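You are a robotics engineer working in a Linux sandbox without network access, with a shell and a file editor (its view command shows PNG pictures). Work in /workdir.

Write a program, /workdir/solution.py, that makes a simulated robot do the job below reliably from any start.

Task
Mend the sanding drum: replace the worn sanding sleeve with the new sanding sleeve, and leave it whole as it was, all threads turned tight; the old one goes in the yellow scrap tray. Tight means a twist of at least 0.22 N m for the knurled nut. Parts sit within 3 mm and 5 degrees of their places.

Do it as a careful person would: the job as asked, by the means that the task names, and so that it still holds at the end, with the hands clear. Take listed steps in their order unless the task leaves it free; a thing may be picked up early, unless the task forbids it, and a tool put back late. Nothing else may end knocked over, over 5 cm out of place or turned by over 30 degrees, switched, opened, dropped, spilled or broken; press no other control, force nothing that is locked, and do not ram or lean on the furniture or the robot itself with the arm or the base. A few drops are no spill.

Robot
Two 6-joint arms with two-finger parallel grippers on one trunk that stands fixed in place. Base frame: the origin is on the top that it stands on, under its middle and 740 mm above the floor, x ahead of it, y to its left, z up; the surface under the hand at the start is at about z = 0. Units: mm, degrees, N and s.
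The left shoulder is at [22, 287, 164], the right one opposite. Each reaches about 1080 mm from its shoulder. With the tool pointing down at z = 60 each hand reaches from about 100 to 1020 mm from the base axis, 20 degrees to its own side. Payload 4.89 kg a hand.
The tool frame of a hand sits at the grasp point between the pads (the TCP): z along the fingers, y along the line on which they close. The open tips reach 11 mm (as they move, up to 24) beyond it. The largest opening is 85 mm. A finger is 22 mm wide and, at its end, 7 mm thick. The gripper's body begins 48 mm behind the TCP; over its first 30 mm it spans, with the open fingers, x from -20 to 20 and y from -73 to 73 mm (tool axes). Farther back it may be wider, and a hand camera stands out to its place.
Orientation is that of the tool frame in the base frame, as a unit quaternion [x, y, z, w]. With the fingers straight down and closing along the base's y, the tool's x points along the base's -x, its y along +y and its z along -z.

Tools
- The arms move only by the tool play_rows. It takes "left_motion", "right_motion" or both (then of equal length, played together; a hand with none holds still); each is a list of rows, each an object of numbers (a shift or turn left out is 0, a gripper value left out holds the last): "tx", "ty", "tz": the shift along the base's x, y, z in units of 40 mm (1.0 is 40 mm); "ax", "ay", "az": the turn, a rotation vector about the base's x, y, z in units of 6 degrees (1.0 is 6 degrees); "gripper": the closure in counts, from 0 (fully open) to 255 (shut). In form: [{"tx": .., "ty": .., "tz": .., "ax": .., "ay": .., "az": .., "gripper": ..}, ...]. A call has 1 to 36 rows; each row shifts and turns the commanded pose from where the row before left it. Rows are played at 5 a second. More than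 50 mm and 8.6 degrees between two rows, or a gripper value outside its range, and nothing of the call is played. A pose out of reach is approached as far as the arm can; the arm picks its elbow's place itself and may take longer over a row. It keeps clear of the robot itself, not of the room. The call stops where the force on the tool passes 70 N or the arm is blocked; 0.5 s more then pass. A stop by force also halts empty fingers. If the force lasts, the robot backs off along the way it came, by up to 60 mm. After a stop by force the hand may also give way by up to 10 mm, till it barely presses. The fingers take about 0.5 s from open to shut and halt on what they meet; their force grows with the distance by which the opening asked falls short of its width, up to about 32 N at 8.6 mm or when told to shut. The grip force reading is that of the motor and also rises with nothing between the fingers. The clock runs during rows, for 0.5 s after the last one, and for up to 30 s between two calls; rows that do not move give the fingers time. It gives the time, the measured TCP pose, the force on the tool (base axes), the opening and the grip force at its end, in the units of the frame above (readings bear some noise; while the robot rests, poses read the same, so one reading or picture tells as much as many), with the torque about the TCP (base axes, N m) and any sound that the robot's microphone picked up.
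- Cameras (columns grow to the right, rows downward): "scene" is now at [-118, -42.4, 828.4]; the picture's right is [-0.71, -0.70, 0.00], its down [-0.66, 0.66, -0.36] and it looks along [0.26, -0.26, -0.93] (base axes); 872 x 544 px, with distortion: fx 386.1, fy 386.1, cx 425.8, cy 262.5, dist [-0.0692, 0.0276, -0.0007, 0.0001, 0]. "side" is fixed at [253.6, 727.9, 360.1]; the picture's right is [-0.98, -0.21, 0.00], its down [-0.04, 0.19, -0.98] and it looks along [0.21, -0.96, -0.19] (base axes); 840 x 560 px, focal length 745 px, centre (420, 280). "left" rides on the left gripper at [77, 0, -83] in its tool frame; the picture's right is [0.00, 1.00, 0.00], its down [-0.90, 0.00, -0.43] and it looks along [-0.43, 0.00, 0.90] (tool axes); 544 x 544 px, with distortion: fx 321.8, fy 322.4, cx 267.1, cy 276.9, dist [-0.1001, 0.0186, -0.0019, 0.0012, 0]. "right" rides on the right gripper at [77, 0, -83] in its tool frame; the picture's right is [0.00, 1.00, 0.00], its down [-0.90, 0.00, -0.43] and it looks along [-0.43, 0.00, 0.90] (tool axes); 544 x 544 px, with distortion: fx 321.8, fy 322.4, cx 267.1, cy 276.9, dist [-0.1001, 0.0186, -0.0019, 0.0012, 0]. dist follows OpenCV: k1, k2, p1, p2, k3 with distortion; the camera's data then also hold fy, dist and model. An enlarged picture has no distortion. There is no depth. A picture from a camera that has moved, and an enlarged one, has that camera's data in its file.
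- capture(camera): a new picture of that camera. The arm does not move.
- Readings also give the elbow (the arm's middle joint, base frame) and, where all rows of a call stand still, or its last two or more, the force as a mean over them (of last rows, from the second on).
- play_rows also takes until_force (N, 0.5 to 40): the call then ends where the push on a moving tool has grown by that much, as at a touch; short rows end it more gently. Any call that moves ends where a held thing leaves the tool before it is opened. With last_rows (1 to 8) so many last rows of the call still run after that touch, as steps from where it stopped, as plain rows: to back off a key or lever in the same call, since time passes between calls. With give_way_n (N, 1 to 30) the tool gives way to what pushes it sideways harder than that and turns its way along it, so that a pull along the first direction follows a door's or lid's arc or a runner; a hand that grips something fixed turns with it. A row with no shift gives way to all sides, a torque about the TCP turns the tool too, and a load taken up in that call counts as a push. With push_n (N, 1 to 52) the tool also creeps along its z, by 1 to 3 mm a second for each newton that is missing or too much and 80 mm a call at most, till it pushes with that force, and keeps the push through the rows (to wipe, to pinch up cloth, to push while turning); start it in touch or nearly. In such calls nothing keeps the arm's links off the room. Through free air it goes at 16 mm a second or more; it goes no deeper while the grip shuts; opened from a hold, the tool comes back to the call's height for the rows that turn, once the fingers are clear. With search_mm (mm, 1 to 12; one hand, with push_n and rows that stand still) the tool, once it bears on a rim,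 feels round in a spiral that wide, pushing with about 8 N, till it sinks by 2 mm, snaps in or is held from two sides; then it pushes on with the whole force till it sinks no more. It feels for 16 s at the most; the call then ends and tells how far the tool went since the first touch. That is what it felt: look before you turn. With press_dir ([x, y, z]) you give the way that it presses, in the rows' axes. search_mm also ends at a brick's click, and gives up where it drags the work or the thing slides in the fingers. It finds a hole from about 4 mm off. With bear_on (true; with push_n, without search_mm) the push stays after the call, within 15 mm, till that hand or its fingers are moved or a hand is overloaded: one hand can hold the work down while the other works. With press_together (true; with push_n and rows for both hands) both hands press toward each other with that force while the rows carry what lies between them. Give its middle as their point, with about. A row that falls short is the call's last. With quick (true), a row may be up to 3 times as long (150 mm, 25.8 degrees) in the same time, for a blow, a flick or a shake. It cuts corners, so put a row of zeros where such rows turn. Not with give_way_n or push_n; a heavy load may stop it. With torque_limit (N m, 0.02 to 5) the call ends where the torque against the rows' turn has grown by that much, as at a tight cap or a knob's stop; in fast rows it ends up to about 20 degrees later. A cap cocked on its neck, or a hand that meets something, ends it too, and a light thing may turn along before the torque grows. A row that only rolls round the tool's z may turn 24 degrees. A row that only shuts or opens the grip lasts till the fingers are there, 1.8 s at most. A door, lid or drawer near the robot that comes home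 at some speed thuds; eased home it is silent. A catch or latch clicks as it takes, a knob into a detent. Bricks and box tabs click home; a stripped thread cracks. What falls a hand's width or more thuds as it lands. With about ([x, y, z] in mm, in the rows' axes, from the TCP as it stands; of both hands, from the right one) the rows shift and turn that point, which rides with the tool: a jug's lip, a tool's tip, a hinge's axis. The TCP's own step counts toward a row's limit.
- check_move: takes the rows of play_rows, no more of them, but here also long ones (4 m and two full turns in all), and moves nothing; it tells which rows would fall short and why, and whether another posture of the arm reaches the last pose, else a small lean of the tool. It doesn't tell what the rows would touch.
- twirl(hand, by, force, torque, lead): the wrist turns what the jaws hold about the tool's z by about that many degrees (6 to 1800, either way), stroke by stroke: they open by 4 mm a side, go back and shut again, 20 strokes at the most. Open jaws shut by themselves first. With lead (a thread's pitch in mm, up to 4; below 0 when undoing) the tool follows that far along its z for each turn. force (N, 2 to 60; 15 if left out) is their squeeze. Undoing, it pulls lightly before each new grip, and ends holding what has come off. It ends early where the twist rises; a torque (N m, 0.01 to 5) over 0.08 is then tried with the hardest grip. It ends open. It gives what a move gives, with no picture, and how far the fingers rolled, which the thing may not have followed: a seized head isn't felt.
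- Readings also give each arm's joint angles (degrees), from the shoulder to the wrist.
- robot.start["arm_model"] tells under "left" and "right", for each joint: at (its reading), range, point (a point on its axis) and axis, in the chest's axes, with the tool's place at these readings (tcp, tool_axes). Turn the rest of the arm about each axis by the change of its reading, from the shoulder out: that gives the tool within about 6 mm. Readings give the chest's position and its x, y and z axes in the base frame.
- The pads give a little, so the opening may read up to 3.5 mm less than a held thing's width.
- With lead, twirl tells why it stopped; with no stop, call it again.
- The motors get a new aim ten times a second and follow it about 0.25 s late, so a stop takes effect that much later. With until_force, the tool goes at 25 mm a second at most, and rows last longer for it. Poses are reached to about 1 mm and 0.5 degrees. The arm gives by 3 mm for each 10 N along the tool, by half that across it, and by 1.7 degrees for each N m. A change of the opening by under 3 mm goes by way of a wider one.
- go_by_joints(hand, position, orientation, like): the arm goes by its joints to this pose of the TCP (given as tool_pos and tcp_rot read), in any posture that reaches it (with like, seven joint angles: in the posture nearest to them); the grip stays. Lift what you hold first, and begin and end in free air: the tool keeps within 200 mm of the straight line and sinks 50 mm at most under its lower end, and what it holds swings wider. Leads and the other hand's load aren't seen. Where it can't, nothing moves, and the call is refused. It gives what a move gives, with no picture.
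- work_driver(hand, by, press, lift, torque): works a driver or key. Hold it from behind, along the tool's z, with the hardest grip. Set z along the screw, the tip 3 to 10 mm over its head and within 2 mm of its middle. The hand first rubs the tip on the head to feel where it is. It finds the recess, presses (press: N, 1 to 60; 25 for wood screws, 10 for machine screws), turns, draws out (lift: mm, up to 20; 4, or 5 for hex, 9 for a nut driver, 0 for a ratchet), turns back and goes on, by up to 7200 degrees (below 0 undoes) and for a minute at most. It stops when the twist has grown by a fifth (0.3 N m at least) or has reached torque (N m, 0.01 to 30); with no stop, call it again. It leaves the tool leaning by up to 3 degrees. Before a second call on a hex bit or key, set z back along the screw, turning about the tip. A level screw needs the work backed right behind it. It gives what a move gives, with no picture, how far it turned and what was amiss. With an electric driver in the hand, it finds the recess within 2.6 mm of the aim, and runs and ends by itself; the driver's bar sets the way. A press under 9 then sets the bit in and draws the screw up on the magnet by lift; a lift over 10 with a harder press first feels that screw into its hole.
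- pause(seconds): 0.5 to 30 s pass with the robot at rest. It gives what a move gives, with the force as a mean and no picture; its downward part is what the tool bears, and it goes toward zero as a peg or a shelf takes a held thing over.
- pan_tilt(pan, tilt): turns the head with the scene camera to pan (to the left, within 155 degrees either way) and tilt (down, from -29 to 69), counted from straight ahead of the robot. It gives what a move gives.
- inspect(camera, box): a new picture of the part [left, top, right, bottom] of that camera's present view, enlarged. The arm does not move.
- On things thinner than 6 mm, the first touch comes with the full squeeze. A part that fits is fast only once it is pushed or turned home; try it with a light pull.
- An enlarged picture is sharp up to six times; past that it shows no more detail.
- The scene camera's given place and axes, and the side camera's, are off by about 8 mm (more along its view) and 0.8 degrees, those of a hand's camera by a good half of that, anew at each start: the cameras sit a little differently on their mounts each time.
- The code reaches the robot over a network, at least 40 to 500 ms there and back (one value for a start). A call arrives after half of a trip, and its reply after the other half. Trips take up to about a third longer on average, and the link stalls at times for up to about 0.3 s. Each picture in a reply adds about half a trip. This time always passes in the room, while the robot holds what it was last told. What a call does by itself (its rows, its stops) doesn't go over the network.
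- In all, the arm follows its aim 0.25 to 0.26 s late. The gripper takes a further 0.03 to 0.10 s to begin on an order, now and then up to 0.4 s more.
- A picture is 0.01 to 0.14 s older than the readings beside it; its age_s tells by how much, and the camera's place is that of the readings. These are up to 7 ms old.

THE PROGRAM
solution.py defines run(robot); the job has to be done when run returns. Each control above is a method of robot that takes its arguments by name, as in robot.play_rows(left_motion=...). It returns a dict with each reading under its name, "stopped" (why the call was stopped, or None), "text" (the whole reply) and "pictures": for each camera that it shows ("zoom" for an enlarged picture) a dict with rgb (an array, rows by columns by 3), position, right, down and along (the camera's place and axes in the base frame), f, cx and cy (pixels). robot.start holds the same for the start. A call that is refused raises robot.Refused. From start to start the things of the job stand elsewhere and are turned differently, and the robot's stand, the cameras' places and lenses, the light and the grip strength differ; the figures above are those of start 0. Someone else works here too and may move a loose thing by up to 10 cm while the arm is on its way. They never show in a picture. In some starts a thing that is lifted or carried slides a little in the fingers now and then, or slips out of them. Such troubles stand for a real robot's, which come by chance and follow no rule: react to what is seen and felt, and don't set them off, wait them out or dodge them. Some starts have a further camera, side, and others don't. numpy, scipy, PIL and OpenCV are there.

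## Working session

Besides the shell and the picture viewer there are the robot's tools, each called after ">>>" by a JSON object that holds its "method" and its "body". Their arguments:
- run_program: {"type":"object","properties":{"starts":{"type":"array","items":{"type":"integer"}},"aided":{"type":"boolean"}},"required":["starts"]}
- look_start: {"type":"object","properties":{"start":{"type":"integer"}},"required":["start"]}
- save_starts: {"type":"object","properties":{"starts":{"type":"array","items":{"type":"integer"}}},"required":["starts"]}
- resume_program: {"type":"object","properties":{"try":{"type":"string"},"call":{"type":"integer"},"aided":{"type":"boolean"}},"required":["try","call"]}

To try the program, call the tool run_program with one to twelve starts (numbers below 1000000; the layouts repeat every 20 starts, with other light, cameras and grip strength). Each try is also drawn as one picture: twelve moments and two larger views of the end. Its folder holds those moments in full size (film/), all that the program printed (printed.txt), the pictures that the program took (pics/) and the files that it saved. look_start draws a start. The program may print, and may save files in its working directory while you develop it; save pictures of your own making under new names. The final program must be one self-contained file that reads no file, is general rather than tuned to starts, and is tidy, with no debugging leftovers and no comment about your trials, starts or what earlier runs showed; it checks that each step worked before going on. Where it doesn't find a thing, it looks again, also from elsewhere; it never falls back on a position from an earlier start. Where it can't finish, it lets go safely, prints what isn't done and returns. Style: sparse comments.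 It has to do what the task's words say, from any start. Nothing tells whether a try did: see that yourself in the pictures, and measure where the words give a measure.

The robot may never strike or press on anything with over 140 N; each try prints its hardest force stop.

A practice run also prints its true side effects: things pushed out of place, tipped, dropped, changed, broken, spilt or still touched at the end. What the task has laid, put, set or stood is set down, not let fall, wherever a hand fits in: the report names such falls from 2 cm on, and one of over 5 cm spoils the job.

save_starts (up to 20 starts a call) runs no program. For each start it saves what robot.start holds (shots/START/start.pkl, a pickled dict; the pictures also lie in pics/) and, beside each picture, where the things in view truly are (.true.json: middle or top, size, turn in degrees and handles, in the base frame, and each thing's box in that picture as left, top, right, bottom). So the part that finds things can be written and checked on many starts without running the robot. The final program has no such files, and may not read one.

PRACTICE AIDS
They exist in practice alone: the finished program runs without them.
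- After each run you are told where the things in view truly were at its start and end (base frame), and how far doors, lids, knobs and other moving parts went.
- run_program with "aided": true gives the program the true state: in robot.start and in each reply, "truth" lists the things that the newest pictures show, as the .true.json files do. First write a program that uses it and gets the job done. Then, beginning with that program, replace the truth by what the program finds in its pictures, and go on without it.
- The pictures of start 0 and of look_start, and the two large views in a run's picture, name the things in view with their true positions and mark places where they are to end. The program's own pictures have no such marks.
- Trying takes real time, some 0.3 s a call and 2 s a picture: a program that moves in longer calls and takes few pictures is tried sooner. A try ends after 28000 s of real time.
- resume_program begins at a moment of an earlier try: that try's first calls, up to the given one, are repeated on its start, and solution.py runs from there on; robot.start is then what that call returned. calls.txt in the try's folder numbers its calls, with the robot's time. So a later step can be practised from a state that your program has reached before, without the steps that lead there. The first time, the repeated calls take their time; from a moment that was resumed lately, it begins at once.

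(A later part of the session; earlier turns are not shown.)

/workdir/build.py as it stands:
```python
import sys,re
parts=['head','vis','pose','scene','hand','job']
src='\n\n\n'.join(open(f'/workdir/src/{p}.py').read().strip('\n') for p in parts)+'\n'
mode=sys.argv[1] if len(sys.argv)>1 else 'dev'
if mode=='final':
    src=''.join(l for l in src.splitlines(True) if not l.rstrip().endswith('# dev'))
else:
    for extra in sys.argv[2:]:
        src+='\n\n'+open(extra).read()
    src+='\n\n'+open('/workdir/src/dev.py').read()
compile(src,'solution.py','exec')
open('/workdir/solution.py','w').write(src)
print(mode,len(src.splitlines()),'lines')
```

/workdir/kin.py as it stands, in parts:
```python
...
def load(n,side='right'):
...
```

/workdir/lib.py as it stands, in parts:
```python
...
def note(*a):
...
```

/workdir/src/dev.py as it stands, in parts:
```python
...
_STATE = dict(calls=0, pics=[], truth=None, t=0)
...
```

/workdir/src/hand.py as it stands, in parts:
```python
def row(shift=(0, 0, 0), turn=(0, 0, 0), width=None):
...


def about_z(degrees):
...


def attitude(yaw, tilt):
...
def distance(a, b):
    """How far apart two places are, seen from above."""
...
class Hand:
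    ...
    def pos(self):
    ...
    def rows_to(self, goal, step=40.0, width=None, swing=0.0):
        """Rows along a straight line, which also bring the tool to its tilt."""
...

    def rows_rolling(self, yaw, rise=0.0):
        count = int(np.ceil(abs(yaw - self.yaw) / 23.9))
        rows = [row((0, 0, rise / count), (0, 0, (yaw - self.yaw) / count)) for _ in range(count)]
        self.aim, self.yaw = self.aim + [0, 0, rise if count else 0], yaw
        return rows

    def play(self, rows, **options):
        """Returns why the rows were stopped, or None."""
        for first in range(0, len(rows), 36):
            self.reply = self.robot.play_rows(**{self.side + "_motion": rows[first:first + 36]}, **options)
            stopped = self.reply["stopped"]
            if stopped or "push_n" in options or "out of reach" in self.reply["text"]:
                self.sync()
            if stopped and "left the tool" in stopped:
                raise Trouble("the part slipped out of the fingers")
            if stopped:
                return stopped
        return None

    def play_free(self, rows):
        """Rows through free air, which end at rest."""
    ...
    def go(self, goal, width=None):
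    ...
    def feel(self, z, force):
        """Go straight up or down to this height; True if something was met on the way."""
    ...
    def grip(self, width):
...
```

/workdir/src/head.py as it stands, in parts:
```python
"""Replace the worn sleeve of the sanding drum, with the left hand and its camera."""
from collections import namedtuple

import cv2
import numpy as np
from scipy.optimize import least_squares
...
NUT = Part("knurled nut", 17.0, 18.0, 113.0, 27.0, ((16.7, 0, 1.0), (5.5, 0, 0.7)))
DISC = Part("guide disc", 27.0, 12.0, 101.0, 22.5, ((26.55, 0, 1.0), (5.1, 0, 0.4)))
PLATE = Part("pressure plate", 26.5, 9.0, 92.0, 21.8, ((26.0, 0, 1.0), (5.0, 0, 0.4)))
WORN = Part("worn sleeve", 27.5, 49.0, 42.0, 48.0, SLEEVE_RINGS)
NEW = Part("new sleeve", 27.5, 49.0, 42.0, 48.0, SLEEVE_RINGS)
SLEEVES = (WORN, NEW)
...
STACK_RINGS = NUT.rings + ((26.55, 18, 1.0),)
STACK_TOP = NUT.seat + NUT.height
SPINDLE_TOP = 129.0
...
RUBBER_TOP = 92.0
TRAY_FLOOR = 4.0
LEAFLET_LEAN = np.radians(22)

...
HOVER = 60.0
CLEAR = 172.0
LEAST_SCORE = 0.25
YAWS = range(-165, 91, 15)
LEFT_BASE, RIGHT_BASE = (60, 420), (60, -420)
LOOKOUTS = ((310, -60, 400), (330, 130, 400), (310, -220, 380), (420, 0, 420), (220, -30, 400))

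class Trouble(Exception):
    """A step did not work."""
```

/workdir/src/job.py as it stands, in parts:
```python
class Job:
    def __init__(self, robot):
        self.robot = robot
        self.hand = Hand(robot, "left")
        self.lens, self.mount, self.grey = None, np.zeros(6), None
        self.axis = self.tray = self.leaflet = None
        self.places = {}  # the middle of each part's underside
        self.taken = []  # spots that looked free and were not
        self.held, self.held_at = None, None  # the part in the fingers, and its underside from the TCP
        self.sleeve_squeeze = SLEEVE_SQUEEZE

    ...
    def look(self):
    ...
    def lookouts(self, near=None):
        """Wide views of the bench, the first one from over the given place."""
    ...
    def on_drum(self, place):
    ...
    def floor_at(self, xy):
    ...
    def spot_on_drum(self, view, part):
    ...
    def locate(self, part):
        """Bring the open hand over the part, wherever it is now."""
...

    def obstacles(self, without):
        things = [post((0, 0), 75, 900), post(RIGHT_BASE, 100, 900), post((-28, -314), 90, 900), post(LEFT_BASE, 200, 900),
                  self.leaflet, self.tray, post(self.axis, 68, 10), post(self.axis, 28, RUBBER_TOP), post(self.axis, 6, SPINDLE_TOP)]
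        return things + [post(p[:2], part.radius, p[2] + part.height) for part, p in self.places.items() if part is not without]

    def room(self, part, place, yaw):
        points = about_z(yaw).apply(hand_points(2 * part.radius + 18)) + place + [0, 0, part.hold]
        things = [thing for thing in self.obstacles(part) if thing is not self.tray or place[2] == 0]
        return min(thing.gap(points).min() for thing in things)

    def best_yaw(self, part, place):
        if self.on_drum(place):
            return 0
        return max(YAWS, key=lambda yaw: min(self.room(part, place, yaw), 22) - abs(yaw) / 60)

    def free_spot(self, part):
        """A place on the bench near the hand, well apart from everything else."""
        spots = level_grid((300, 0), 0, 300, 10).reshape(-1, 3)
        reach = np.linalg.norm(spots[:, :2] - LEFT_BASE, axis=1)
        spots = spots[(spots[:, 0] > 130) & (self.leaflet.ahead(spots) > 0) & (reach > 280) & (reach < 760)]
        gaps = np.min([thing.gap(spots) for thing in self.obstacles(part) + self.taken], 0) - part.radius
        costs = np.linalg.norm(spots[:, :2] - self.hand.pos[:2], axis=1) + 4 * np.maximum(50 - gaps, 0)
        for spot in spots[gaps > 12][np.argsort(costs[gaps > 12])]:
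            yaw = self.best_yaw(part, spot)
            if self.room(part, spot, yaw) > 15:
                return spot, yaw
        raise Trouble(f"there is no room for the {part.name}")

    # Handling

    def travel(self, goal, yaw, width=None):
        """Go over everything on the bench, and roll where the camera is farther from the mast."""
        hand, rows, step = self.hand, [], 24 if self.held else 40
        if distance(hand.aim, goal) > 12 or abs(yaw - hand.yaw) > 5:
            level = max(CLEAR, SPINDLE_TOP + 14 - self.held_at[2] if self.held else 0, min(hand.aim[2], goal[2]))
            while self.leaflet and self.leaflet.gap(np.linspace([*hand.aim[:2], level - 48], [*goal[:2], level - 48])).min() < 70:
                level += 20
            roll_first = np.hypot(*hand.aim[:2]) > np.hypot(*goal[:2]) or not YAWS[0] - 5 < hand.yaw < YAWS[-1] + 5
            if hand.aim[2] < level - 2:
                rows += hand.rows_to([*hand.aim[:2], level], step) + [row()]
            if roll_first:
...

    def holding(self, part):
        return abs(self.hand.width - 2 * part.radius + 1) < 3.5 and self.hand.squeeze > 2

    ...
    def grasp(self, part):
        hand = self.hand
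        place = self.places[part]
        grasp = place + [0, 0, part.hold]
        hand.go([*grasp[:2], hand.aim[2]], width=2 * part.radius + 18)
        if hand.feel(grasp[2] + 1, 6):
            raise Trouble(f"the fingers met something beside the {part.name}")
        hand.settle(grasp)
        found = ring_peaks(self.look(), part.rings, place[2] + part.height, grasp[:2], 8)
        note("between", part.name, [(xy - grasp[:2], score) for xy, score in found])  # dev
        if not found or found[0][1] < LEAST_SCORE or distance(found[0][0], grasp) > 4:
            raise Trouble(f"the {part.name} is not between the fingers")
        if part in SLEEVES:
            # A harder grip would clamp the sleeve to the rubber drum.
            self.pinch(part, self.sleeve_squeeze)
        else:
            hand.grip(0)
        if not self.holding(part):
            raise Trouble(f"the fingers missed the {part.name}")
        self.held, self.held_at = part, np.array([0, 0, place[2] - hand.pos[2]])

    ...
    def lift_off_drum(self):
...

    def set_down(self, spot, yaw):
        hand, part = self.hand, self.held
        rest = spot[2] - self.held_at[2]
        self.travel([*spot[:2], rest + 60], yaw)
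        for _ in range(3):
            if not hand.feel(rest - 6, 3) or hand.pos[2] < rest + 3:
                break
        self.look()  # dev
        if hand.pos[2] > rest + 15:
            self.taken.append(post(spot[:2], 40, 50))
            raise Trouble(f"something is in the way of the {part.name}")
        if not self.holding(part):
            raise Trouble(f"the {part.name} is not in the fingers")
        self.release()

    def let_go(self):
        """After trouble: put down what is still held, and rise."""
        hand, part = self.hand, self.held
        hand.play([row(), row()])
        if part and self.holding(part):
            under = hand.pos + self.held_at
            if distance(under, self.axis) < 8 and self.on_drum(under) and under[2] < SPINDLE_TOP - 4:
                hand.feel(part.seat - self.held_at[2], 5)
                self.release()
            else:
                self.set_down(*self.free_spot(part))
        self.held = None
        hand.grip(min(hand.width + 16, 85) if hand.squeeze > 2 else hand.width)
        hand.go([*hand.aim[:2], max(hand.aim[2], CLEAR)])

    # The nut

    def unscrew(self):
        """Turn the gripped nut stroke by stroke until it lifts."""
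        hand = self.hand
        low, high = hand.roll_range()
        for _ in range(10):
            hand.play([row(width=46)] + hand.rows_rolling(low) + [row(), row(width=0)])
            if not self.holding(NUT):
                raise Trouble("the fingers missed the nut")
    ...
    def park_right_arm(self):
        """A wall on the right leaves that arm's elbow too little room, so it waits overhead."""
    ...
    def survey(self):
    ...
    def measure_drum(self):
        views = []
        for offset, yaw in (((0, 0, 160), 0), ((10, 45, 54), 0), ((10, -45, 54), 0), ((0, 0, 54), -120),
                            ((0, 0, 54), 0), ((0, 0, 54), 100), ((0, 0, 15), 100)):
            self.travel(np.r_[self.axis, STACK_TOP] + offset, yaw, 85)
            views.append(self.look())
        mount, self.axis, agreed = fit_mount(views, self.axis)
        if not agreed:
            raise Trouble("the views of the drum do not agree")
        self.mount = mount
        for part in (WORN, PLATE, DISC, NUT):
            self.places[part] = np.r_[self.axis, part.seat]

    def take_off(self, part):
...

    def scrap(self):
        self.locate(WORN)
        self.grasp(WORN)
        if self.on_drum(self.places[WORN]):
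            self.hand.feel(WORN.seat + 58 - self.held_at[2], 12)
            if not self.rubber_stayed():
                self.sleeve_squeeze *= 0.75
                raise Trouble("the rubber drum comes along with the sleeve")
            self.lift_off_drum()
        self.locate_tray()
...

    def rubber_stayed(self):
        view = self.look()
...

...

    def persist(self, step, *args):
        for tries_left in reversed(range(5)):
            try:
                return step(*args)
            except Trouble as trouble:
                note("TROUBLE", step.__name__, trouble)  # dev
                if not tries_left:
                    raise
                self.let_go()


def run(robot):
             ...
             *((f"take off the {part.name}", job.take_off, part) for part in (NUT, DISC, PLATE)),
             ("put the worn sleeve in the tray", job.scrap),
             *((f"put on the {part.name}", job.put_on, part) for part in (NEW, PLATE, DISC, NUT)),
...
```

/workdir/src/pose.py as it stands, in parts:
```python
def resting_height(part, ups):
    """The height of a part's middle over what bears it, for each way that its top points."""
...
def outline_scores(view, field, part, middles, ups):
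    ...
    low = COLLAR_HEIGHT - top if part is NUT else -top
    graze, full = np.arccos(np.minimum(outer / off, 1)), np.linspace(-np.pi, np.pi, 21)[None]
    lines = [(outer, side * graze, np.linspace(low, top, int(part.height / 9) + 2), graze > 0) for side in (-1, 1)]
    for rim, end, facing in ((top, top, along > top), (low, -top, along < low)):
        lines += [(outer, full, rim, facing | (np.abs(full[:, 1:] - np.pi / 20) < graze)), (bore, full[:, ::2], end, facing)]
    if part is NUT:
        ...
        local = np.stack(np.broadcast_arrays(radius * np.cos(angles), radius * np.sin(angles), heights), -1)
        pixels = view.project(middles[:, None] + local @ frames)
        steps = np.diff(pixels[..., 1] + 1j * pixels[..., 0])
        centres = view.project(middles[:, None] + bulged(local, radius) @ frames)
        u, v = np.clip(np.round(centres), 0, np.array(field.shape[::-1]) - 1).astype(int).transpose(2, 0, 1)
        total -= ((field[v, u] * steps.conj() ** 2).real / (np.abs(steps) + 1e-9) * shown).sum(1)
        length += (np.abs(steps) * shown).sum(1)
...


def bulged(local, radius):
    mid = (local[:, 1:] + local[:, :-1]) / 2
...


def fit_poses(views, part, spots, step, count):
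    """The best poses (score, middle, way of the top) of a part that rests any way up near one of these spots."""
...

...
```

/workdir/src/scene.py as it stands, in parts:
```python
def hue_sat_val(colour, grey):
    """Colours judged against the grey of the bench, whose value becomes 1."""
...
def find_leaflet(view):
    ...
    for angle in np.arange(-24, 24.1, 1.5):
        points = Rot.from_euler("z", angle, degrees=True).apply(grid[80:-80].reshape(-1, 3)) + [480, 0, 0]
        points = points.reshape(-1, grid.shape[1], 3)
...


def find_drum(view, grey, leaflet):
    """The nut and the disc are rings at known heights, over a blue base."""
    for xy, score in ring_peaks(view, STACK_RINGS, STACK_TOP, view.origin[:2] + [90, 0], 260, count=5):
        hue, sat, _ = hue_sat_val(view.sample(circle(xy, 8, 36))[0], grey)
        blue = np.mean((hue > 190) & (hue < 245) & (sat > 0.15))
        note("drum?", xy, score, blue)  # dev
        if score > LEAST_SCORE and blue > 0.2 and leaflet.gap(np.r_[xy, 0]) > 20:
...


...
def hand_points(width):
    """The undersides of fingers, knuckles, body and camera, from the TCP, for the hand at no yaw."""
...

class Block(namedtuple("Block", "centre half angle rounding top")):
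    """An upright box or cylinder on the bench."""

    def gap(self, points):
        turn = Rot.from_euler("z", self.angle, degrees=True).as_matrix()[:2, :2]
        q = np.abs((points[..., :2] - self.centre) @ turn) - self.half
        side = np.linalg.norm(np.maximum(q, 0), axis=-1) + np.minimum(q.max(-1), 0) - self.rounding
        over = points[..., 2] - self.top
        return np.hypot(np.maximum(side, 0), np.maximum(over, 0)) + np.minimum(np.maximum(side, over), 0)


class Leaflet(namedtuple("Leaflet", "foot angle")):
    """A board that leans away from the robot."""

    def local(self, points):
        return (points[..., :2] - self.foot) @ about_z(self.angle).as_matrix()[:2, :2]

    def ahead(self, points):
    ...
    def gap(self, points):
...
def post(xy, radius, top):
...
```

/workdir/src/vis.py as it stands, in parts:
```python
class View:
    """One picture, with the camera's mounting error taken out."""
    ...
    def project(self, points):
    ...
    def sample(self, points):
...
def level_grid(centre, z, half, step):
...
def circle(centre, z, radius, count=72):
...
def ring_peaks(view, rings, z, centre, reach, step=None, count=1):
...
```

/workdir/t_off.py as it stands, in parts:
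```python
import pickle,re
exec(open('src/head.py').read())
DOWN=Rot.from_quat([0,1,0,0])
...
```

```bash
cd /workdir && cat kin.py | head -40; python3 - <<'EOF'
import pickle,numpy as np
s=pickle.load(open('/workdir/shots/0/start.pkl','rb'))
m=s['arm_model']['left']
print(m if not isinstance(m,dict) else {k:v for k,v in m.items()})
EOF
```

```text
import pickle,numpy as np
from scipy.spatial.transform import Rotation as Rot
from scipy.optimize import least_squares
np.set_printoptions(suppress=True,precision=1,linewidth=200)
def load(n,side='right'):
    s=pickle.load(open(f'/workdir/shots/{n}/start.pkl','rb'))
    return s,s['arm_model'][side]
def fk(s,m,q):
    R=np.eye(3);t=np.zeros(3);pts=[]
    for k in range(7):
        p=np.array(m['point'][k]);a=np.array(m['axis'][k],float)
        pts.append(R@p+t)
        if np.linalg.norm(a)>0:
            r=Rot.from_rotvec(a/np.linalg.norm(a)*np.radians(q[k]-m['at'][k])).as_matrix()
            t=R@(p-r@p)+t;R=R@r
    C=np.array(s['chest axes']).T;c=np.array(s['chest position'])
    return [C@p+c for p in pts],C@(R@np.array(m['tcp'])+t)+c,C@R@np.array(m['tool_axes']).T
def ik(s,m,pos,yaw=0):
    want=(Rot.from_euler('z',yaw,degrees=True)*Rot.from_quat([0,1,0,0])).as_matrix()
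    def f(q):
        _,p,A=fk(s,m,q)
        return np.r_[p-pos,200*(A-want).ravel(),q[2]]
    q0=np.array(m['at'],float)
    # walk
    p0=fk(s,m,q0)[1];goal=np.array(pos,float)
    for u in (0.33,0.66,1):
        pos=p0+(goal-p0)*u
        q0=least_squares(f,q0).x
    return q0,fk(s,m,q0)[0]
{'at': [16.18, 12.49, 0.0, 79.04, 91.52, 89.99, 16.17], 'range': [[-170.0, 170.0], [-95.0, 112.0], [0.0, 0.0], [2.0, 164.0], [-66.0, 273.0], [-170.0, 170.0], [-175.0, 175.0]], 'point': [[60.0, 420.0, 0.0], [21.6, 287.5, 0.0], [21.6, 287.5, 0.0], [146.4, 387.7, 415.0], [522.7, 278.5, 404.5], [487.3, 156.5, 404.5], [583.3, 128.6, 304.5]], 'axis': [[0.0, 0.0, -1.0], [0.2786, 0.9604, 0.0], [0.0, 0.0, 0.0], [0.2786, 0.9604, 0.0], [-0.2786, -0.9604, 0.0], [0.9604, -0.2786, -0.0001], [0.0002, 0.0002, 1.0]], 'slides': [False, False, False, False, False, False, False], 'tcp': [583.3, 128.6, 162.4], 'tool_axes': [[-1.0, 0.0001, 0.0002], [0.0001, 1.0, -0.0002], [-0.0002, -0.0002, -1.0]]}
```

View /workdir/start0/pics/000_side.png

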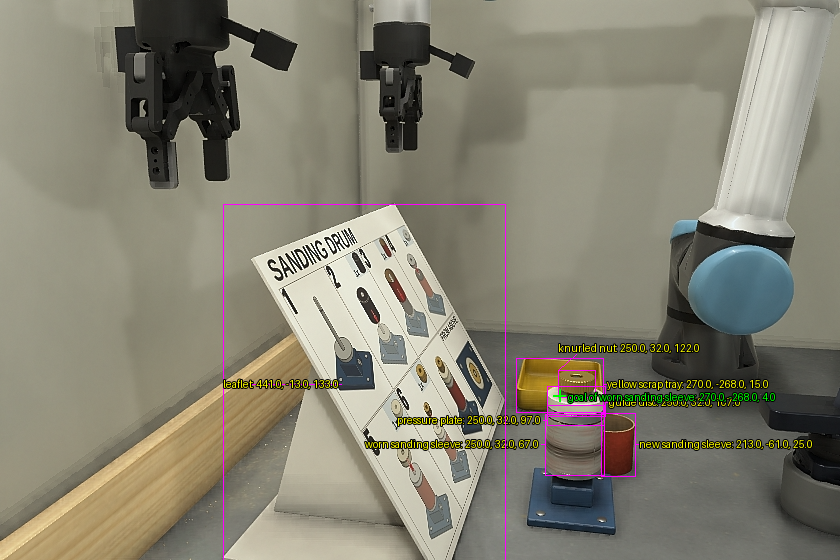

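```bash
cd /workdir && cp -r src src_before_rescue && python3 - <<'EOF'
def sub(f,a,b):
    s=open(f).read(); assert s.count(a)==1,(f,a,s.count(a)); open(f,'w').write(s.replace(a,b))
sub('src/head.py','from collections import namedtuple\n','from collections import namedtuple\nfrom copy import copy\nfrom itertools import groupby, product\n')
sub('src/head.py','YAWS = range(-165, 91, 15)\n','YAWS = range(-165, 91, 15)\nTILTS = range(-25, 61, 5)\n')

sub('src/scene.py','''def find_drum(view, grey, leaflet):
    """The nut and the disc are rings at known heights, over a blue base."""
    for xy, score in ring_peaks(view, STACK_RINGS, STACK_TOP, view.origin[:2] + [90, 0], 260, count=5):
        hue, sat, _ = hue_sat_val(view.sample(circle(xy, 8, 36))[0], grey)
        blue = np.mean((hue > 190) & (hue < 245) & (sat > 0.15))
''','''def blue_share(view, grey, points):
    hue, sat, _ = hue_sat_val(view.sample(points)[0], grey)
    return np.mean((hue > 190) & (hue < 245) & (sat > 0.15))


def find_base(view, grey, axis):
    plate = np.array([(x, y, BASE_TOP) for x in range(-54, 55, 4) for y in range(-38, 39, 4)], float)
    angle = max(range(0, 180, 2), key=lambda angle: blue_share(view, grey, about_z(angle).apply(plate) + [*axis, 0]))
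    return Block(axis, np.array([55, 40]), angle, 0, BASE_TOP + 2)


def find_drum(view, grey, leaflet):
    """The nut and the disc are rings at known heights, over a blue base."""
    for xy, score in ring_peaks(view, STACK_RINGS, STACK_TOP, view.origin[:2] + [90, 0], 260, count=5):
        blue = blue_share(view, grey, circle(xy, BASE_TOP, 36))
''')
sub('src/head.py','TRAY_FLOOR = 4.0\n','BASE_TOP = 8.0\nTRAY_FLOOR = 4.0\n')
sub('src/scene.py','''class Block(namedtuple''','''def wrist_points(tcp, turn):
    """The middles of the left arm's wrist links, which are about 110 mm thick."""
    back = turn.apply([0, 0, 1])
    wrist = tcp + 242 * back
    side = np.cross([0, 0, 1], wrist - [*LEFT_BASE, 0]) / distance(wrist, LEFT_BASE)
    link = np.cross(back, side)
    link *= 100 / np.linalg.norm(link)
    return np.array([tcp + 180 * back, wrist, wrist + link, wrist + link + 130 * side])


class Block(namedtuple''')
sub('src/scene.py','''np.minimum(np.maximum(side, over), 0)

''','''np.minimum(np.maximum(side, over), 0)

    def walls(self):
        turn = about_z(self.angle).as_matrix()[:2, :2]
        return [self._replace(centre=self.centre + turn @ (way * (self.half - 2)), half=np.where(way, 2, self.half))
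                for way in np.array([(1, 0), (-1, 0), (0, 1), (0, -1)])]

''')
sub('src/scene.py','''        turn = Rot.from_euler("z", self.angle, degrees=True).as_matrix()[:2, :2]
        q = np.abs((points[..., :2] - self.centre) @ turn) - self.half''','''        q = np.abs((points[..., :2] - self.centre) @ about_z(self.angle).as_matrix()[:2, :2]) - self.half''')
sub('src/scene.py','''points = Rot.from_euler("z", angle, degrees=True).apply(''','''points = about_z(angle).apply(''')

sub('src/hand.py','''    def play(self, rows''','''    def can_play(self, rows):
        runs = [(step, len(list(same))) for step, same in groupby(rows)]
        long_rows = [{key: value * count for key, value in step.items()} for step, count in runs]
        text = self.robot.check_move(**{self.side + "_motion": long_rows})["text"]
        note("check", text[:200])  # dev
        return "every row is in reach" in text

    def play(self, rows''')

j='src/job.py'
sub(j,'self.axis = self.tray = self.leaflet = None','self.axis = self.base = self.tray = self.leaflet = None')
s=open(j).read()
a=s.index('    def obstacles(self'); b=s.index('    def holding(self')
s=s[:a]+'''    def obstacles(self, without):
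        things = [post((0, 0), 75, 900), post(RIGHT_BASE, 100, 900), post((-28, -314), 90, 900), self.leaflet, self.base,
                  post(self.axis, 28, RUBBER_TOP), post(self.axis, 6, SPINDLE_TOP), *self.tray.walls()]
        return things + [post(p[:2], part.radius, p[2] + part.height) for part, p in self.places.items() if part is not without]

    def room(self, part, tcp, yaw, tilt=0):
        """How far the open hand and its wrist stay from everything but this part."""
        turn = attitude(yaw, tilt)
        points, wrist = turn.apply(hand_points(2 * part.radius + 18)) + tcp, wrist_points(tcp, turn)
        gaps = [min(thing.gap(points).min(), thing.gap(wrist).min() - 55) for thing in self.obstacles(part)]
        return min(*gaps, wrist[:, 2].min() - 55)

    def best_yaw(self, part, place, tilt=0):
        if self.on_drum(place):
            return 0
        return max(YAWS, key=lambda yaw: min(self.room(part, place + [0, 0, part.hold], yaw, tilt), 22) - abs(yaw) / 60)

    def in_reach(self, goal, yaw, tilt):
        return self.hand.can_play(self.route(copy(self.hand), goal, yaw, None, tilt))

    def free_spot(self, part, tilt=0):
        """A place on the bench near the hand, well apart from everything else, and the hand's yaw there."""
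        spots = level_grid((300, 0), 0, 300, 10).reshape(-1, 3)
        reach = np.linalg.norm(spots[:, :2] - LEFT_BASE, axis=1)
        spots = spots[(spots[:, 0] > 130) & (self.leaflet.ahead(spots) > 0) & (reach > 280) & (reach < 760)]
        gaps = np.min([thing.gap(spots) for thing in [*self.obstacles(part), self.tray, *self.taken]], 0) - part.radius
        costs = np.linalg.norm(spots[:, :2] - self.hand.pos[:2], axis=1) + 4 * np.maximum(55 - gaps, 0)
        for spot in spots[gaps > 12][np.argsort(costs[gaps > 12])]:
            tcp, yaw = spot - self.held_at, self.best_yaw(part, spot, tilt)
            if self.room(part, tcp, yaw, tilt) > 15 and self.in_reach(tcp, yaw, tilt):
                return spot, yaw
        raise Trouble(f"there is no room for the {part.name}")

    # Handling

    def route(self, hand, goal, yaw, width, tilt):
        """Rows that go upright over everything on the bench, and roll where the camera is farther from the mast."""
        rows, step = [], 24 if self.held else 40
        if distance(hand.aim, goal) > 12 or abs(yaw - hand.yaw) > 5 or tilt != hand.tilt:
            level = max(CLEAR, SPINDLE_TOP + 14 - self.held_at[2] if self.held else 0, min(hand.aim[2], goal[2]))
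            while self.leaflet and self.leaflet.gap(np.linspace([*hand.aim[:2], level - 48], [*goal[:2], level - 48])).min() < 70:
                level += 20
            roll_first = np.hypot(*hand.aim[:2]) > np.hypot(*goal[:2]) or not YAWS[0] - 5 < hand.yaw < YAWS[-1] + 5
            if hand.aim[2] < level - 2:
                rows += hand.rows_to([*hand.aim[:2], level], step)
            rows += hand.rows_tilting(0) + (hand.rows_rolling(yaw) if roll_first else [])
            rows += hand.rows_to([*goal[:2], max(level, goal[2])], step, width)
            rows += hand.rows_rolling(yaw) + hand.rows_tilting(tilt)
        return rows + hand.rows_to(goal, step, width)

    def travel(self, goal, yaw, width=None, tilt=0):
        self.hand.play_free(self.route(self.hand, goal, yaw, width, tilt))

'''+s[b:]
open(j,'w').write(s)
sub('src/hand.py','''    def rows_rolling(self''','''    def rows_tilting(self, tilt):
        self.tilt = tilt
        return self.rows_to(self.aim)

    def rows_rolling(self''')
sub(j,'''            raise Trouble(f"the {part.name} is not between the fingers")
        if part in SLEEVES:''','''            raise Trouble(f"the {part.name} is not between the fingers")
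        self.close_on(part, place[2])

    def close_on(self, part, underside):
        hand = self.hand
        if part in SLEEVES:''')
sub(j,'np.array([0, 0, place[2] - hand.pos[2]])','np.array([0, 0, underside - hand.pos[2]])')
sub(j,'def set_down(self, spot, yaw):','def set_down(self, spot, yaw, tilt=0):')
sub(j,'self.travel([*spot[:2], rest + 60], yaw)','self.travel([*spot[:2], rest + 60], yaw, tilt=tilt)')
sub(j,'''    # The nut
''','''    # Parts that fell

    def guesses(self, part, near):
        yield near
        for first in self.lookouts(near):
            spots = level_grid(self.hand.aim, 0, 220, 5).reshape(-1, 3)
            self.hand.go(self.hand.aim + [0, 80, 0])
            views = [first, self.look()]
            spots = spots[views[0].sample(spots)[1] & views[1].sample(spots)[1] & self.unclaimed(part, spots)]
            poses = fit_poses(views, part, spots, 5, 4)
            note("wide", poses)  # dev
            yield from (middle for score, middle, _ in poses[:2] if score > 0.45)

    def unclaimed(self, part, spots):
        known = [self.axis] + [place[:2] for other, place in self.places.items() if other is not part]
        return (np.linalg.norm(spots[:, None, :2] - known, axis=2).min(1) > 20) & (self.leaflet.gap(spots) > 0)

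    def find_pose(self, part, near):
        """The middle of a part that lies any way up, and the way its top points."""
        for guess in self.guesses(part, near):
            spots = level_grid(guess, 0, 24, 3).reshape(-1, 3)
            spots, views = spots[self.unclaimed(part, spots)], []
            for yaw in (0, 90, -110):
                self.travel([np.clip(guess[0], 200, 460), np.clip(guess[1], -290, 220), CLEAR], yaw, 85)
                views.append(self.look())
            for score, middle, up in fit_poses(views, part, spots, 3, min(len(spots), 1)):
                note("pose", part.name, score, middle, up)  # dev
                if score > 0.5 and self.unclaimed(part, middle[None])[0]:
                    return middle, up if part is NUT or up[2] > 0 else -up
        raise Trouble(f"the {part.name} is nowhere to be seen")

    def righting_grips(self, part, middle, up):
        """Ways (TCP, yaw, tilt) to grip the part, each with the turn that then rights it, the roomiest first."""
        ways = []
        for top, yaw, tilt in product([up] if part is NUT else [up, -up], range(YAWS[0], YAWS[-1] + 1, 5), TILTS):
            x, y, z = about_z(-yaw).apply(top)
            # A part that is nearly upright drops onto its face; one that is upside down goes onto its side first.
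            most = 70 if z > -0.4 else 85
            turn = -np.clip(np.degrees(np.arctan2(x, z)), -most, most)
            if abs(y) < 0.15 and TILTS[0] <= tilt + turn <= TILTS[-1] and (part is NUT or z > -0.4):
                tcp = middle + attitude(yaw, tilt).apply([0, 0, 12])
                tips = 21 * np.cos(np.radians(tilt)) + 11 * abs(np.sin(np.radians(tilt)))
                tcp[2] = max(tcp[2], self.floor_at(middle) + tips + 2)
                room = self.room(part, tcp, yaw, tilt)
                if room > -3:
                    ways.append((min(room, 12) - abs(tilt) / 8 - 20 * abs(y), tcp, yaw, tilt, turn))
        return [way[1:] for way in sorted(ways, key=lambda way: -way[0])]

    def stand_up(self, part, middle, up):
        hand = self.hand
        way = next((way for way in self.righting_grips(part, middle, up)[:40] if self.in_reach(*way[:3])), None)
        if way is None:
            raise Trouble(f"the fingers cannot get at the {part.name}")
        tcp, yaw, tilt, turn = way
        note("way", way, self.room(part, *way[:3]))  # dev
        self.travel(tcp + [0, 0, HOVER], yaw, 2 * part.radius + 18, tilt)
        if hand.feel(tcp[2], 6) and hand.pos[2] > tcp[2] + 6:
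            raise Trouble(f"the fingers met something beside the {part.name}")
        self.look()  # dev
        righting = attitude(yaw, turn) * about_z(-yaw)
        underside = righting.apply(middle - hand.pos)[2] - resting_height(part, righting.apply(up))
        self.close_on(part, hand.pos[2] + underside)
        self.set_down(*self.free_spot(part, tilt + turn), tilt + turn)

    def rescue(self, part, near):
        """After trouble the part may lean, lie on its side or be hemmed in: see that it stands free."""
        self.travel([*self.axis, part.seat + part.height + HOVER + 20], 0, 85)
        place = self.spot_on_drum(self.look(), part)
        if place is not None:
            self.places[part] = place
            return
        for _ in range(4):
            middle, up = self.find_pose(part, near)
            place = self.places[part] = np.r_[middle[:2], self.floor_at(middle)]
            flat = up[2] > 0.995 and middle[2] < place[2] + part.height / 2 + 3
            if flat and self.room(part, place + [0, 0, part.hold], self.best_yaw(part, place)) > 5:
                return
            self.stand_up(part, middle, up)
            near = self.places[part]
        raise Trouble(f"the {part.name} does not stay upright")

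    # The nut
''')
sub(j,'''        self.mount = mount
''','''        self.mount = mount
        self.base = find_base(View(views[0].pic, mount), self.grey, self.axis)
        note("base", self.base)  # dev
''')
sub(j,'''    def persist(self, step, *args):
        for tries_left in reversed(range(5)):
            try:
                return step(*args)
            except Trouble as trouble:
                note("TROUBLE", step.__name__, trouble)  # dev
                if not tries_left:
                    raise
                self.let_go()
''','''    def persist(self, step, *parts):
        for attempt in range(TRIES):
            try:
                if attempt:
                    self.let_go()
                    for part in parts:
                        self.rescue(part, self.hand.aim)
                return step(*parts)
            except Trouble as trouble:
                note("TROUBLE", step.__name__, trouble)  # dev
                if attempt == TRIES - 1:
                    raise
''')
sub('src/head.py','LEAST_SCORE = 0.25\n','TRIES = 5\nLEAST_SCORE = 0.25\n')
s=open(j).read()
a=s.index('    def scrap(self'); b=s.index('    def rubber_stayed')
s=s[:a]+s[a:b].replace('scrap(self)','scrap(self, sleeve)').replace('WORN','sleeve')+s[b:]
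s=s.replace('job.scrap),','job.scrap, WORN),')
open(j,'w').write(s)
s=open('src/pose.py').read()
s=s.replace('''        pixels = view.project(middles[:, None] + local @ frames)
        steps = np.diff(pixels[..., 1] + 1j * pixels[..., 0])
        centres = view.project(middles[:, None] + bulged(local, radius) @ frames)
        u, v = np.clip(np.round(centres), 0, np.array(field.shape[::-1]) - 1).astype(int).transpose(2, 0, 1)
''','''        pixels = view.project(middles[:, None] + local @ frames)
        steps = np.gradient(pixels[..., 1] + 1j * pixels[..., 0], axis=1)
        u, v = np.clip(np.round(pixels), 0, np.array(field.shape[::-1]) - 1).astype(int).transpose(2, 0, 1)
''')
a=s.index('def bulged'); b=s.index('def fit_poses')
s=s[:a]+s[b:]
s=s.replace('np.linspace(-np.pi, np.pi, 21)[None]','np.radians(np.arange(-174, 180, 12))[None]').replace('(np.abs(full[:, 1:] - np.pi / 20) < graze)','(np.abs(full) < graze)')
s=s.replace('np.linspace(low, top, int(part.height / 9) + 2)','np.linspace(low + 3, top - 3, int(part.height / 9) + 1)')
open('src/pose.py','w').write(s)
EOF
OMP_NUM_THREADS=1 python3 t_pose.py | awk '$0 !~ / 0.0 / || /^[kgpwn]/' ; cat t_spots.py
```

```text
start40 pressure plate 0.65 [-0.06 -0.09 -0.67] 14 16.0 -105 -56.0 0.6
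start40 new sleeve 0.78 [-0.01 -0.31  0.69] 90 90.0 94 -177.0 1.0
start40 worn sleeve 0.66 [-0.55 -0.65  1.41] 90 90.0 21 -69.0 0.9
start43 pressure plate 0.76 [-0.18 -0.17  0.37] 9 11.0 103 -76.0 0.7
start44 pressure plate 0.85 [ 0.62 -0.63  0.59] 14 10.0 175 -90.0 0.6
start44 worn sleeve 0.66 [0.03 0.7  1.96] 85 85.0 93 -144.0 0.8
start45 new sleeve 0.77 [-0.67  0.43  0.07] 89 90.0 128 37.0 0.9
start46 guide disc 0.8 [ 0.31 -0.21 -0.18] 15 11.0 170 -86.0 0.6
start46 worn sleeve 0.68 [0.95 0.23 0.78] 90 90.0 54 -36.0 0.8
start47 guide disc 0.76 [ 0.8   0.44 -1.81] 11 9.0 135 -89.0 0.6
start47 new sleeve 0.75 [ 0.38 -0.2   0.41] 90 90.0 62 -29.0 0.8
start47 worn sleeve 0.71 [ 0.1  -0.44  0.73] 90 90.0 117 -154.0 0.8
start49 knurled nut 0.69 [ 1.31  0.77 -1.2 ] 9 6.0 -129 24.0 0.9
start49 new sleeve 0.63 [ 0.18 -0.1  -1.62] 12 12.0 70 61.0 0.7
start59 pressure plate 0.61 [ 0.05 -0.07 -0.72] 20 22.0 -123 -87.0 0.5
start59 new sleeve 0.79 [-0.16  0.38  0.08] 89 90.0 126 -145.0 0.7
knurled nut [0.61 0.74 0.77] [2. 3. 3.]
guide disc [0.76 0.78 0.82] [6.  6.6 7. ]
pressure plate [0.61 0.72 0.85] [ 3.  6. 21.]
worn sleeve [0.53 0.6  0.71] [1. 2. 2.]
new sleeve [0.61 0.65 0.79] [0. 1. 1.]
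from lib import *
import json
class FakeHand: pass
for n in range(20):
    T={}
    for f in glob.glob(f'/workdir/shots/{n}/**/*.true.json',recursive=True):
        d=json.load(open(f)); d=d if isinstance(d,list) else d.get('things',d)
        for t in d: T[t['name']]=t
    j=Job.__new__(Job); j.hand=FakeHand(); j.taken=[]
    j.axis=np.array(T['worn sanding sleeve']['centre'][:2]); j.hand.pos=np.r_[j.axis,170]
    tr=T.get('yellow scrap tray') or dict(centre=[j.axis[0]+20,j.axis[1]-300],yaw=-90)
    j.tray=Block(np.array(tr['centre'][:2]),np.array([70,55]),tr['yaw'],0,30)
    L=T['leaflet'];a=L['yaw']+90
    j.leaflet=Leaflet(np.array(L['centre'][:2])-about_z(a).apply([96,0,0])[:2],a)
    j.places={NEW:np.r_[T['new sanding sleeve']['centre'][:2],0]}
    for p in (WORN,PLATE,DISC,NUT): j.places[p]=np.r_[j.axis,p.seat]
    out=[];t=time.time()
    for p in (NUT,DISC,PLATE,WORN):
        try:
            s,y=j.free_spot(p); j.places[p]=s; out.append((s[:2].astype(int).tolist(),y))
        except Trouble as e: out.append(str(e))
    y=j.best_yaw(NEW,j.places[NEW])
    print(n,j.axis,j.leaflet.foot,out,'new',y,round(j.room(NEW,j.places[NEW],y)),round(time.time()-t,1))
```

```bash
cd /workdir && python3 - <<'EOF'
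def sub(f,a,b):
    s=open(f).read(); assert s.count(a)==1,(f,a,s.count(a)); open(f,'w').write(s.replace(a,b))
j='src/job.py'
sub(j,'''        gaps = np.min([thing.gap(spots) for thing in [*self.obstacles(part), self.tray, *self.taken]], 0) - part.radius
        costs = np.linalg.norm(spots[:, :2] - self.hand.pos[:2], axis=1) + 4 * np.maximum(55 - gaps, 0)''','''        things = [*self.obstacles(part), *self.taken, self.tray, post(self.axis, 68, BASE_TOP)]
        gaps = np.min([thing.gap(spots) for thing in things], 0) - part.radius
        costs = np.linalg.norm(spots[:, :2] - self.hand.pos[:2], axis=1) + 4 * np.maximum(50 - gaps, 0)''')
sub(j,'''                self.set_down(*self.free_spot(part))
        self.held = None
''','''                self.set_down(*self.free_spot(part))
        elif part:
            self.places[part] = np.r_[hand.pos[:2], 0]
        self.held = None
''')
sub(j,'def rescue(self, part, near):','def rescue(self, part):')
sub(j,'''            middle, up = self.find_pose(part, near)''','''            middle, up = self.find_pose(part)''')
sub(j,'''            near = self.places[part]
''','')
sub(j,'def find_pose(self, part, near):','def find_pose(self, part):')
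sub(j,'in self.guesses(part, near):','in self.guesses(part):')
sub(j,'''    def guesses(self, part, near):
        yield near
        for first in self.lookouts(near):''','''    def guesses(self, part):
        yield self.places[part]
        for first in self.lookouts(self.places[part]):''')
sub(j,'''                if attempt:
                    self.let_go()
                    for part in parts:
                        self.rescue(part, self.hand.aim)
''','''                fell = self.held and not self.holding(self.held)
                if attempt:
                    self.let_go()
                if parts and (fell or attempt > 1):
                    self.rescue(*parts)
''')
EOF
sed -i 's/j.taken=\[\]/j.taken=[]; j.in_reach=lambda *a: True/; s/^    j.places={NEW/    j.base=Block(j.axis,np.array([55,40]),90,0,10)\n    j.places={NEW/; s/s,y=j.free_spot(p)/j.held_at=np.array([0,0,-p.hold]); s,y=j.free_spot(p)/; s/j.room(NEW,j.places\[NEW\],y)/j.room(NEW,j.places[NEW]+[0,0,48],y)/' t_spots.py; python3 t_spots.py
cat > exp.py <<'EOF'
TN = {NUT.name: "knurled nut", DISC.name: "guide disc", PLATE.name: "pressure plate", WORN.name: "worn sanding sleeve", NEW.name: "new sanding sleeve"}
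def true_of(part):
    t = next((t for t in _STATE["truth"] or [] if t["name"] == TN[part.name]), None)
    return t and (t["centre"], t["tilt"])

def drop(job, part, goal, rng):
    hand = job.hand
    level = max(CLEAR, SPINDLE_TOP + 14 - job.held_at[2])
    yaw = float(np.clip(hand.yaw, -100, 60))
    job.travel([*hand.aim[:2], level], yaw)
    tilt = 0 if part in (DISC, PLATE) else rng.choice([0, -25, 40, 55])
    hand.play(hand.rows_tilting(tilt))
    rows = [dict(r) for r in hand.rows_to([*goal[:2], level], 24) + [row(), row()]]
    k = int(rng.integers(len(rows) // 2, len(rows) - 1))
    rows[k].update(gripper=row(width=2 * part.radius + 6)["gripper"])
    hand.play(rows)
    hand.grip(85)

def run(robot):
    job = Job(robot)
    rng = np.random.default_rng(int(abs(robot.start["left_tool_pos"][0]) * 10))
    job.park_right_arm(); job.survey(); job.measure_drum()
    for part, count in ((NUT, 3), (DISC, 1), (PLATE, 1), (NEW, 2), (WORN, 1)):
        for i in range(count):
            try:
                on = job.on_drum(job.locate(part))
                job.grasp(part)
                if on:
                    if part is NUT: job.unscrew()
                    job.lift_off_drum()
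                goal = job.free_spot(part)[0]
                if part in (DISC, PLATE) or rng.random() < 0.3:
                    away = goal[:2] - job.axis
                    goal = job.axis + away / np.linalg.norm(away) * 60
                drop(job, part, goal, rng)
                note("DROP", part.name, job.hand.pos)
                job.let_go()
                job.rescue(part)
                place = job.locate(part)
                note("RESCUED", part.name, place, true_of(part))
            except Trouble as e:
                note("TROUBLE", "exp", part.name, e, true_of(part))
                job.let_go()
                break
EOF
python3 build.py dev exp.py
```

```text
0 [250.  32.] [345.01 -11.32] [([140, 110], -15), ([250, 180], 0), ([160, -150], 15), ([270, -130], -15)] new -75 21 1.5
1 [350.  82.] [474.37 140.63] [([230, 20], 0), ([210, 120], 0), ([280, 210], 0), ([380, 220], 0)] new 60 23 0.5
2 [350.  32.] [481.06  -5.35] [([230, -30], 0), ([210, 70], 0), ([280, 160], 0), ([390, 170], 0)] new 0 37 0.6
3 [350.  32.] [495.06  82.35] [([230, -30], 0), ([210, 70], 0), ([280, 160], 0), ([400, 170], 0)] new 0 25 0.5
4 [350. -18.] [482.06  46.65] [([230, -80], -30), ([210, 20], 0), ([380, -160], 0), ([280, 110], 0)] new 0 44 0.7
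5 [300.  82.] [465.01 155.32] [([180, 20], -45), ([160, 120], 0), ([370, 210], 0), ([250, -60], 0)] new 0 37 0.7
6 [300.  82.] [396. 117.] [([180, 20], -45), ([160, 120], 0), ([260, 220], 0), ([200, -80], 0)] new -45 26 0.5
7 [300.  82.] [455.01  95.32] [([170, 120], 0), ([370, 210], 0), ([260, 220], 0), ([400, 10], 0)] new 30 23 0.6
8 [200.  32.] [341.53 150.03] [([250, 160], 0), ([140, 150], -15), ([260, -80], 45), ([290, 100], 0)] new 0 36 0.6
9 [350.  32.] [496.37  24.63] [([220, 70], 0), ([410, -100], 0), ([270, 150], 0), ([170, -10], 45)] new -15 23 0.5
10 [300.  82.] [407.01 175.32] [([180, 20], -45), ([160, 120], 0), ([260, 220], 0), ([190, -80], 15)] new 0 29 0.5
11 [300.  82.] [445.53 124.03] [([270, -50], 0), ([370, 210], 0), ([260, 220], 0), ([170, 160], 0)] new -30 34 0.6
12 [300.  82.] [416.06  45.35] [([180, 20], -45), ([160, 120], 0), ([340, 220], 0), ([250, -60], 0)] new 0 30 0.6
13 [350.  82.] [487.01  61.32] [([220, 120], 0), ([280, 210], 0), ([400, 220], 0), ([210, 20], 0)] new 15 23 0.8
14 [250.  82.] [396.53  97.03] [([280, -50], 0), ([320, 210], 0), ([140, 150], 0), ([240, 200], -30)] new 45 30 0.7
15 [350.  82.] [452.13 151.02] [([230, 20], 0), ([210, 120], 0), ([320, -60], 0), ([280, 210], 0)] new 0 66 0.7
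16 [350.  82.] [512.01 108.68] [([230, 20], 0), ([410, -50], 0), ([210, 120], 0), ([280, 210], 0)] new -15 20 0.7
17 [350.  82.] [502.01 135.32] [([230, 20], 0), ([210, 120], 0), ([280, 210], 0), ([420, -50], 0)] new -15 16 0.6
18 [300.  82.] [423.01 158.32] [([270, -50], 0), ([170, 150], 0), ([260, 220], 0), ([350, -40], 0)] new -45 29 0.7
19 [350.  32.] [509.13  18.02] [([230, -30], 0), ([210, 70], 0), ([320, -110], 0), ([280, 160], 0)] new 15 23 0.6
dev 1183 lines
```

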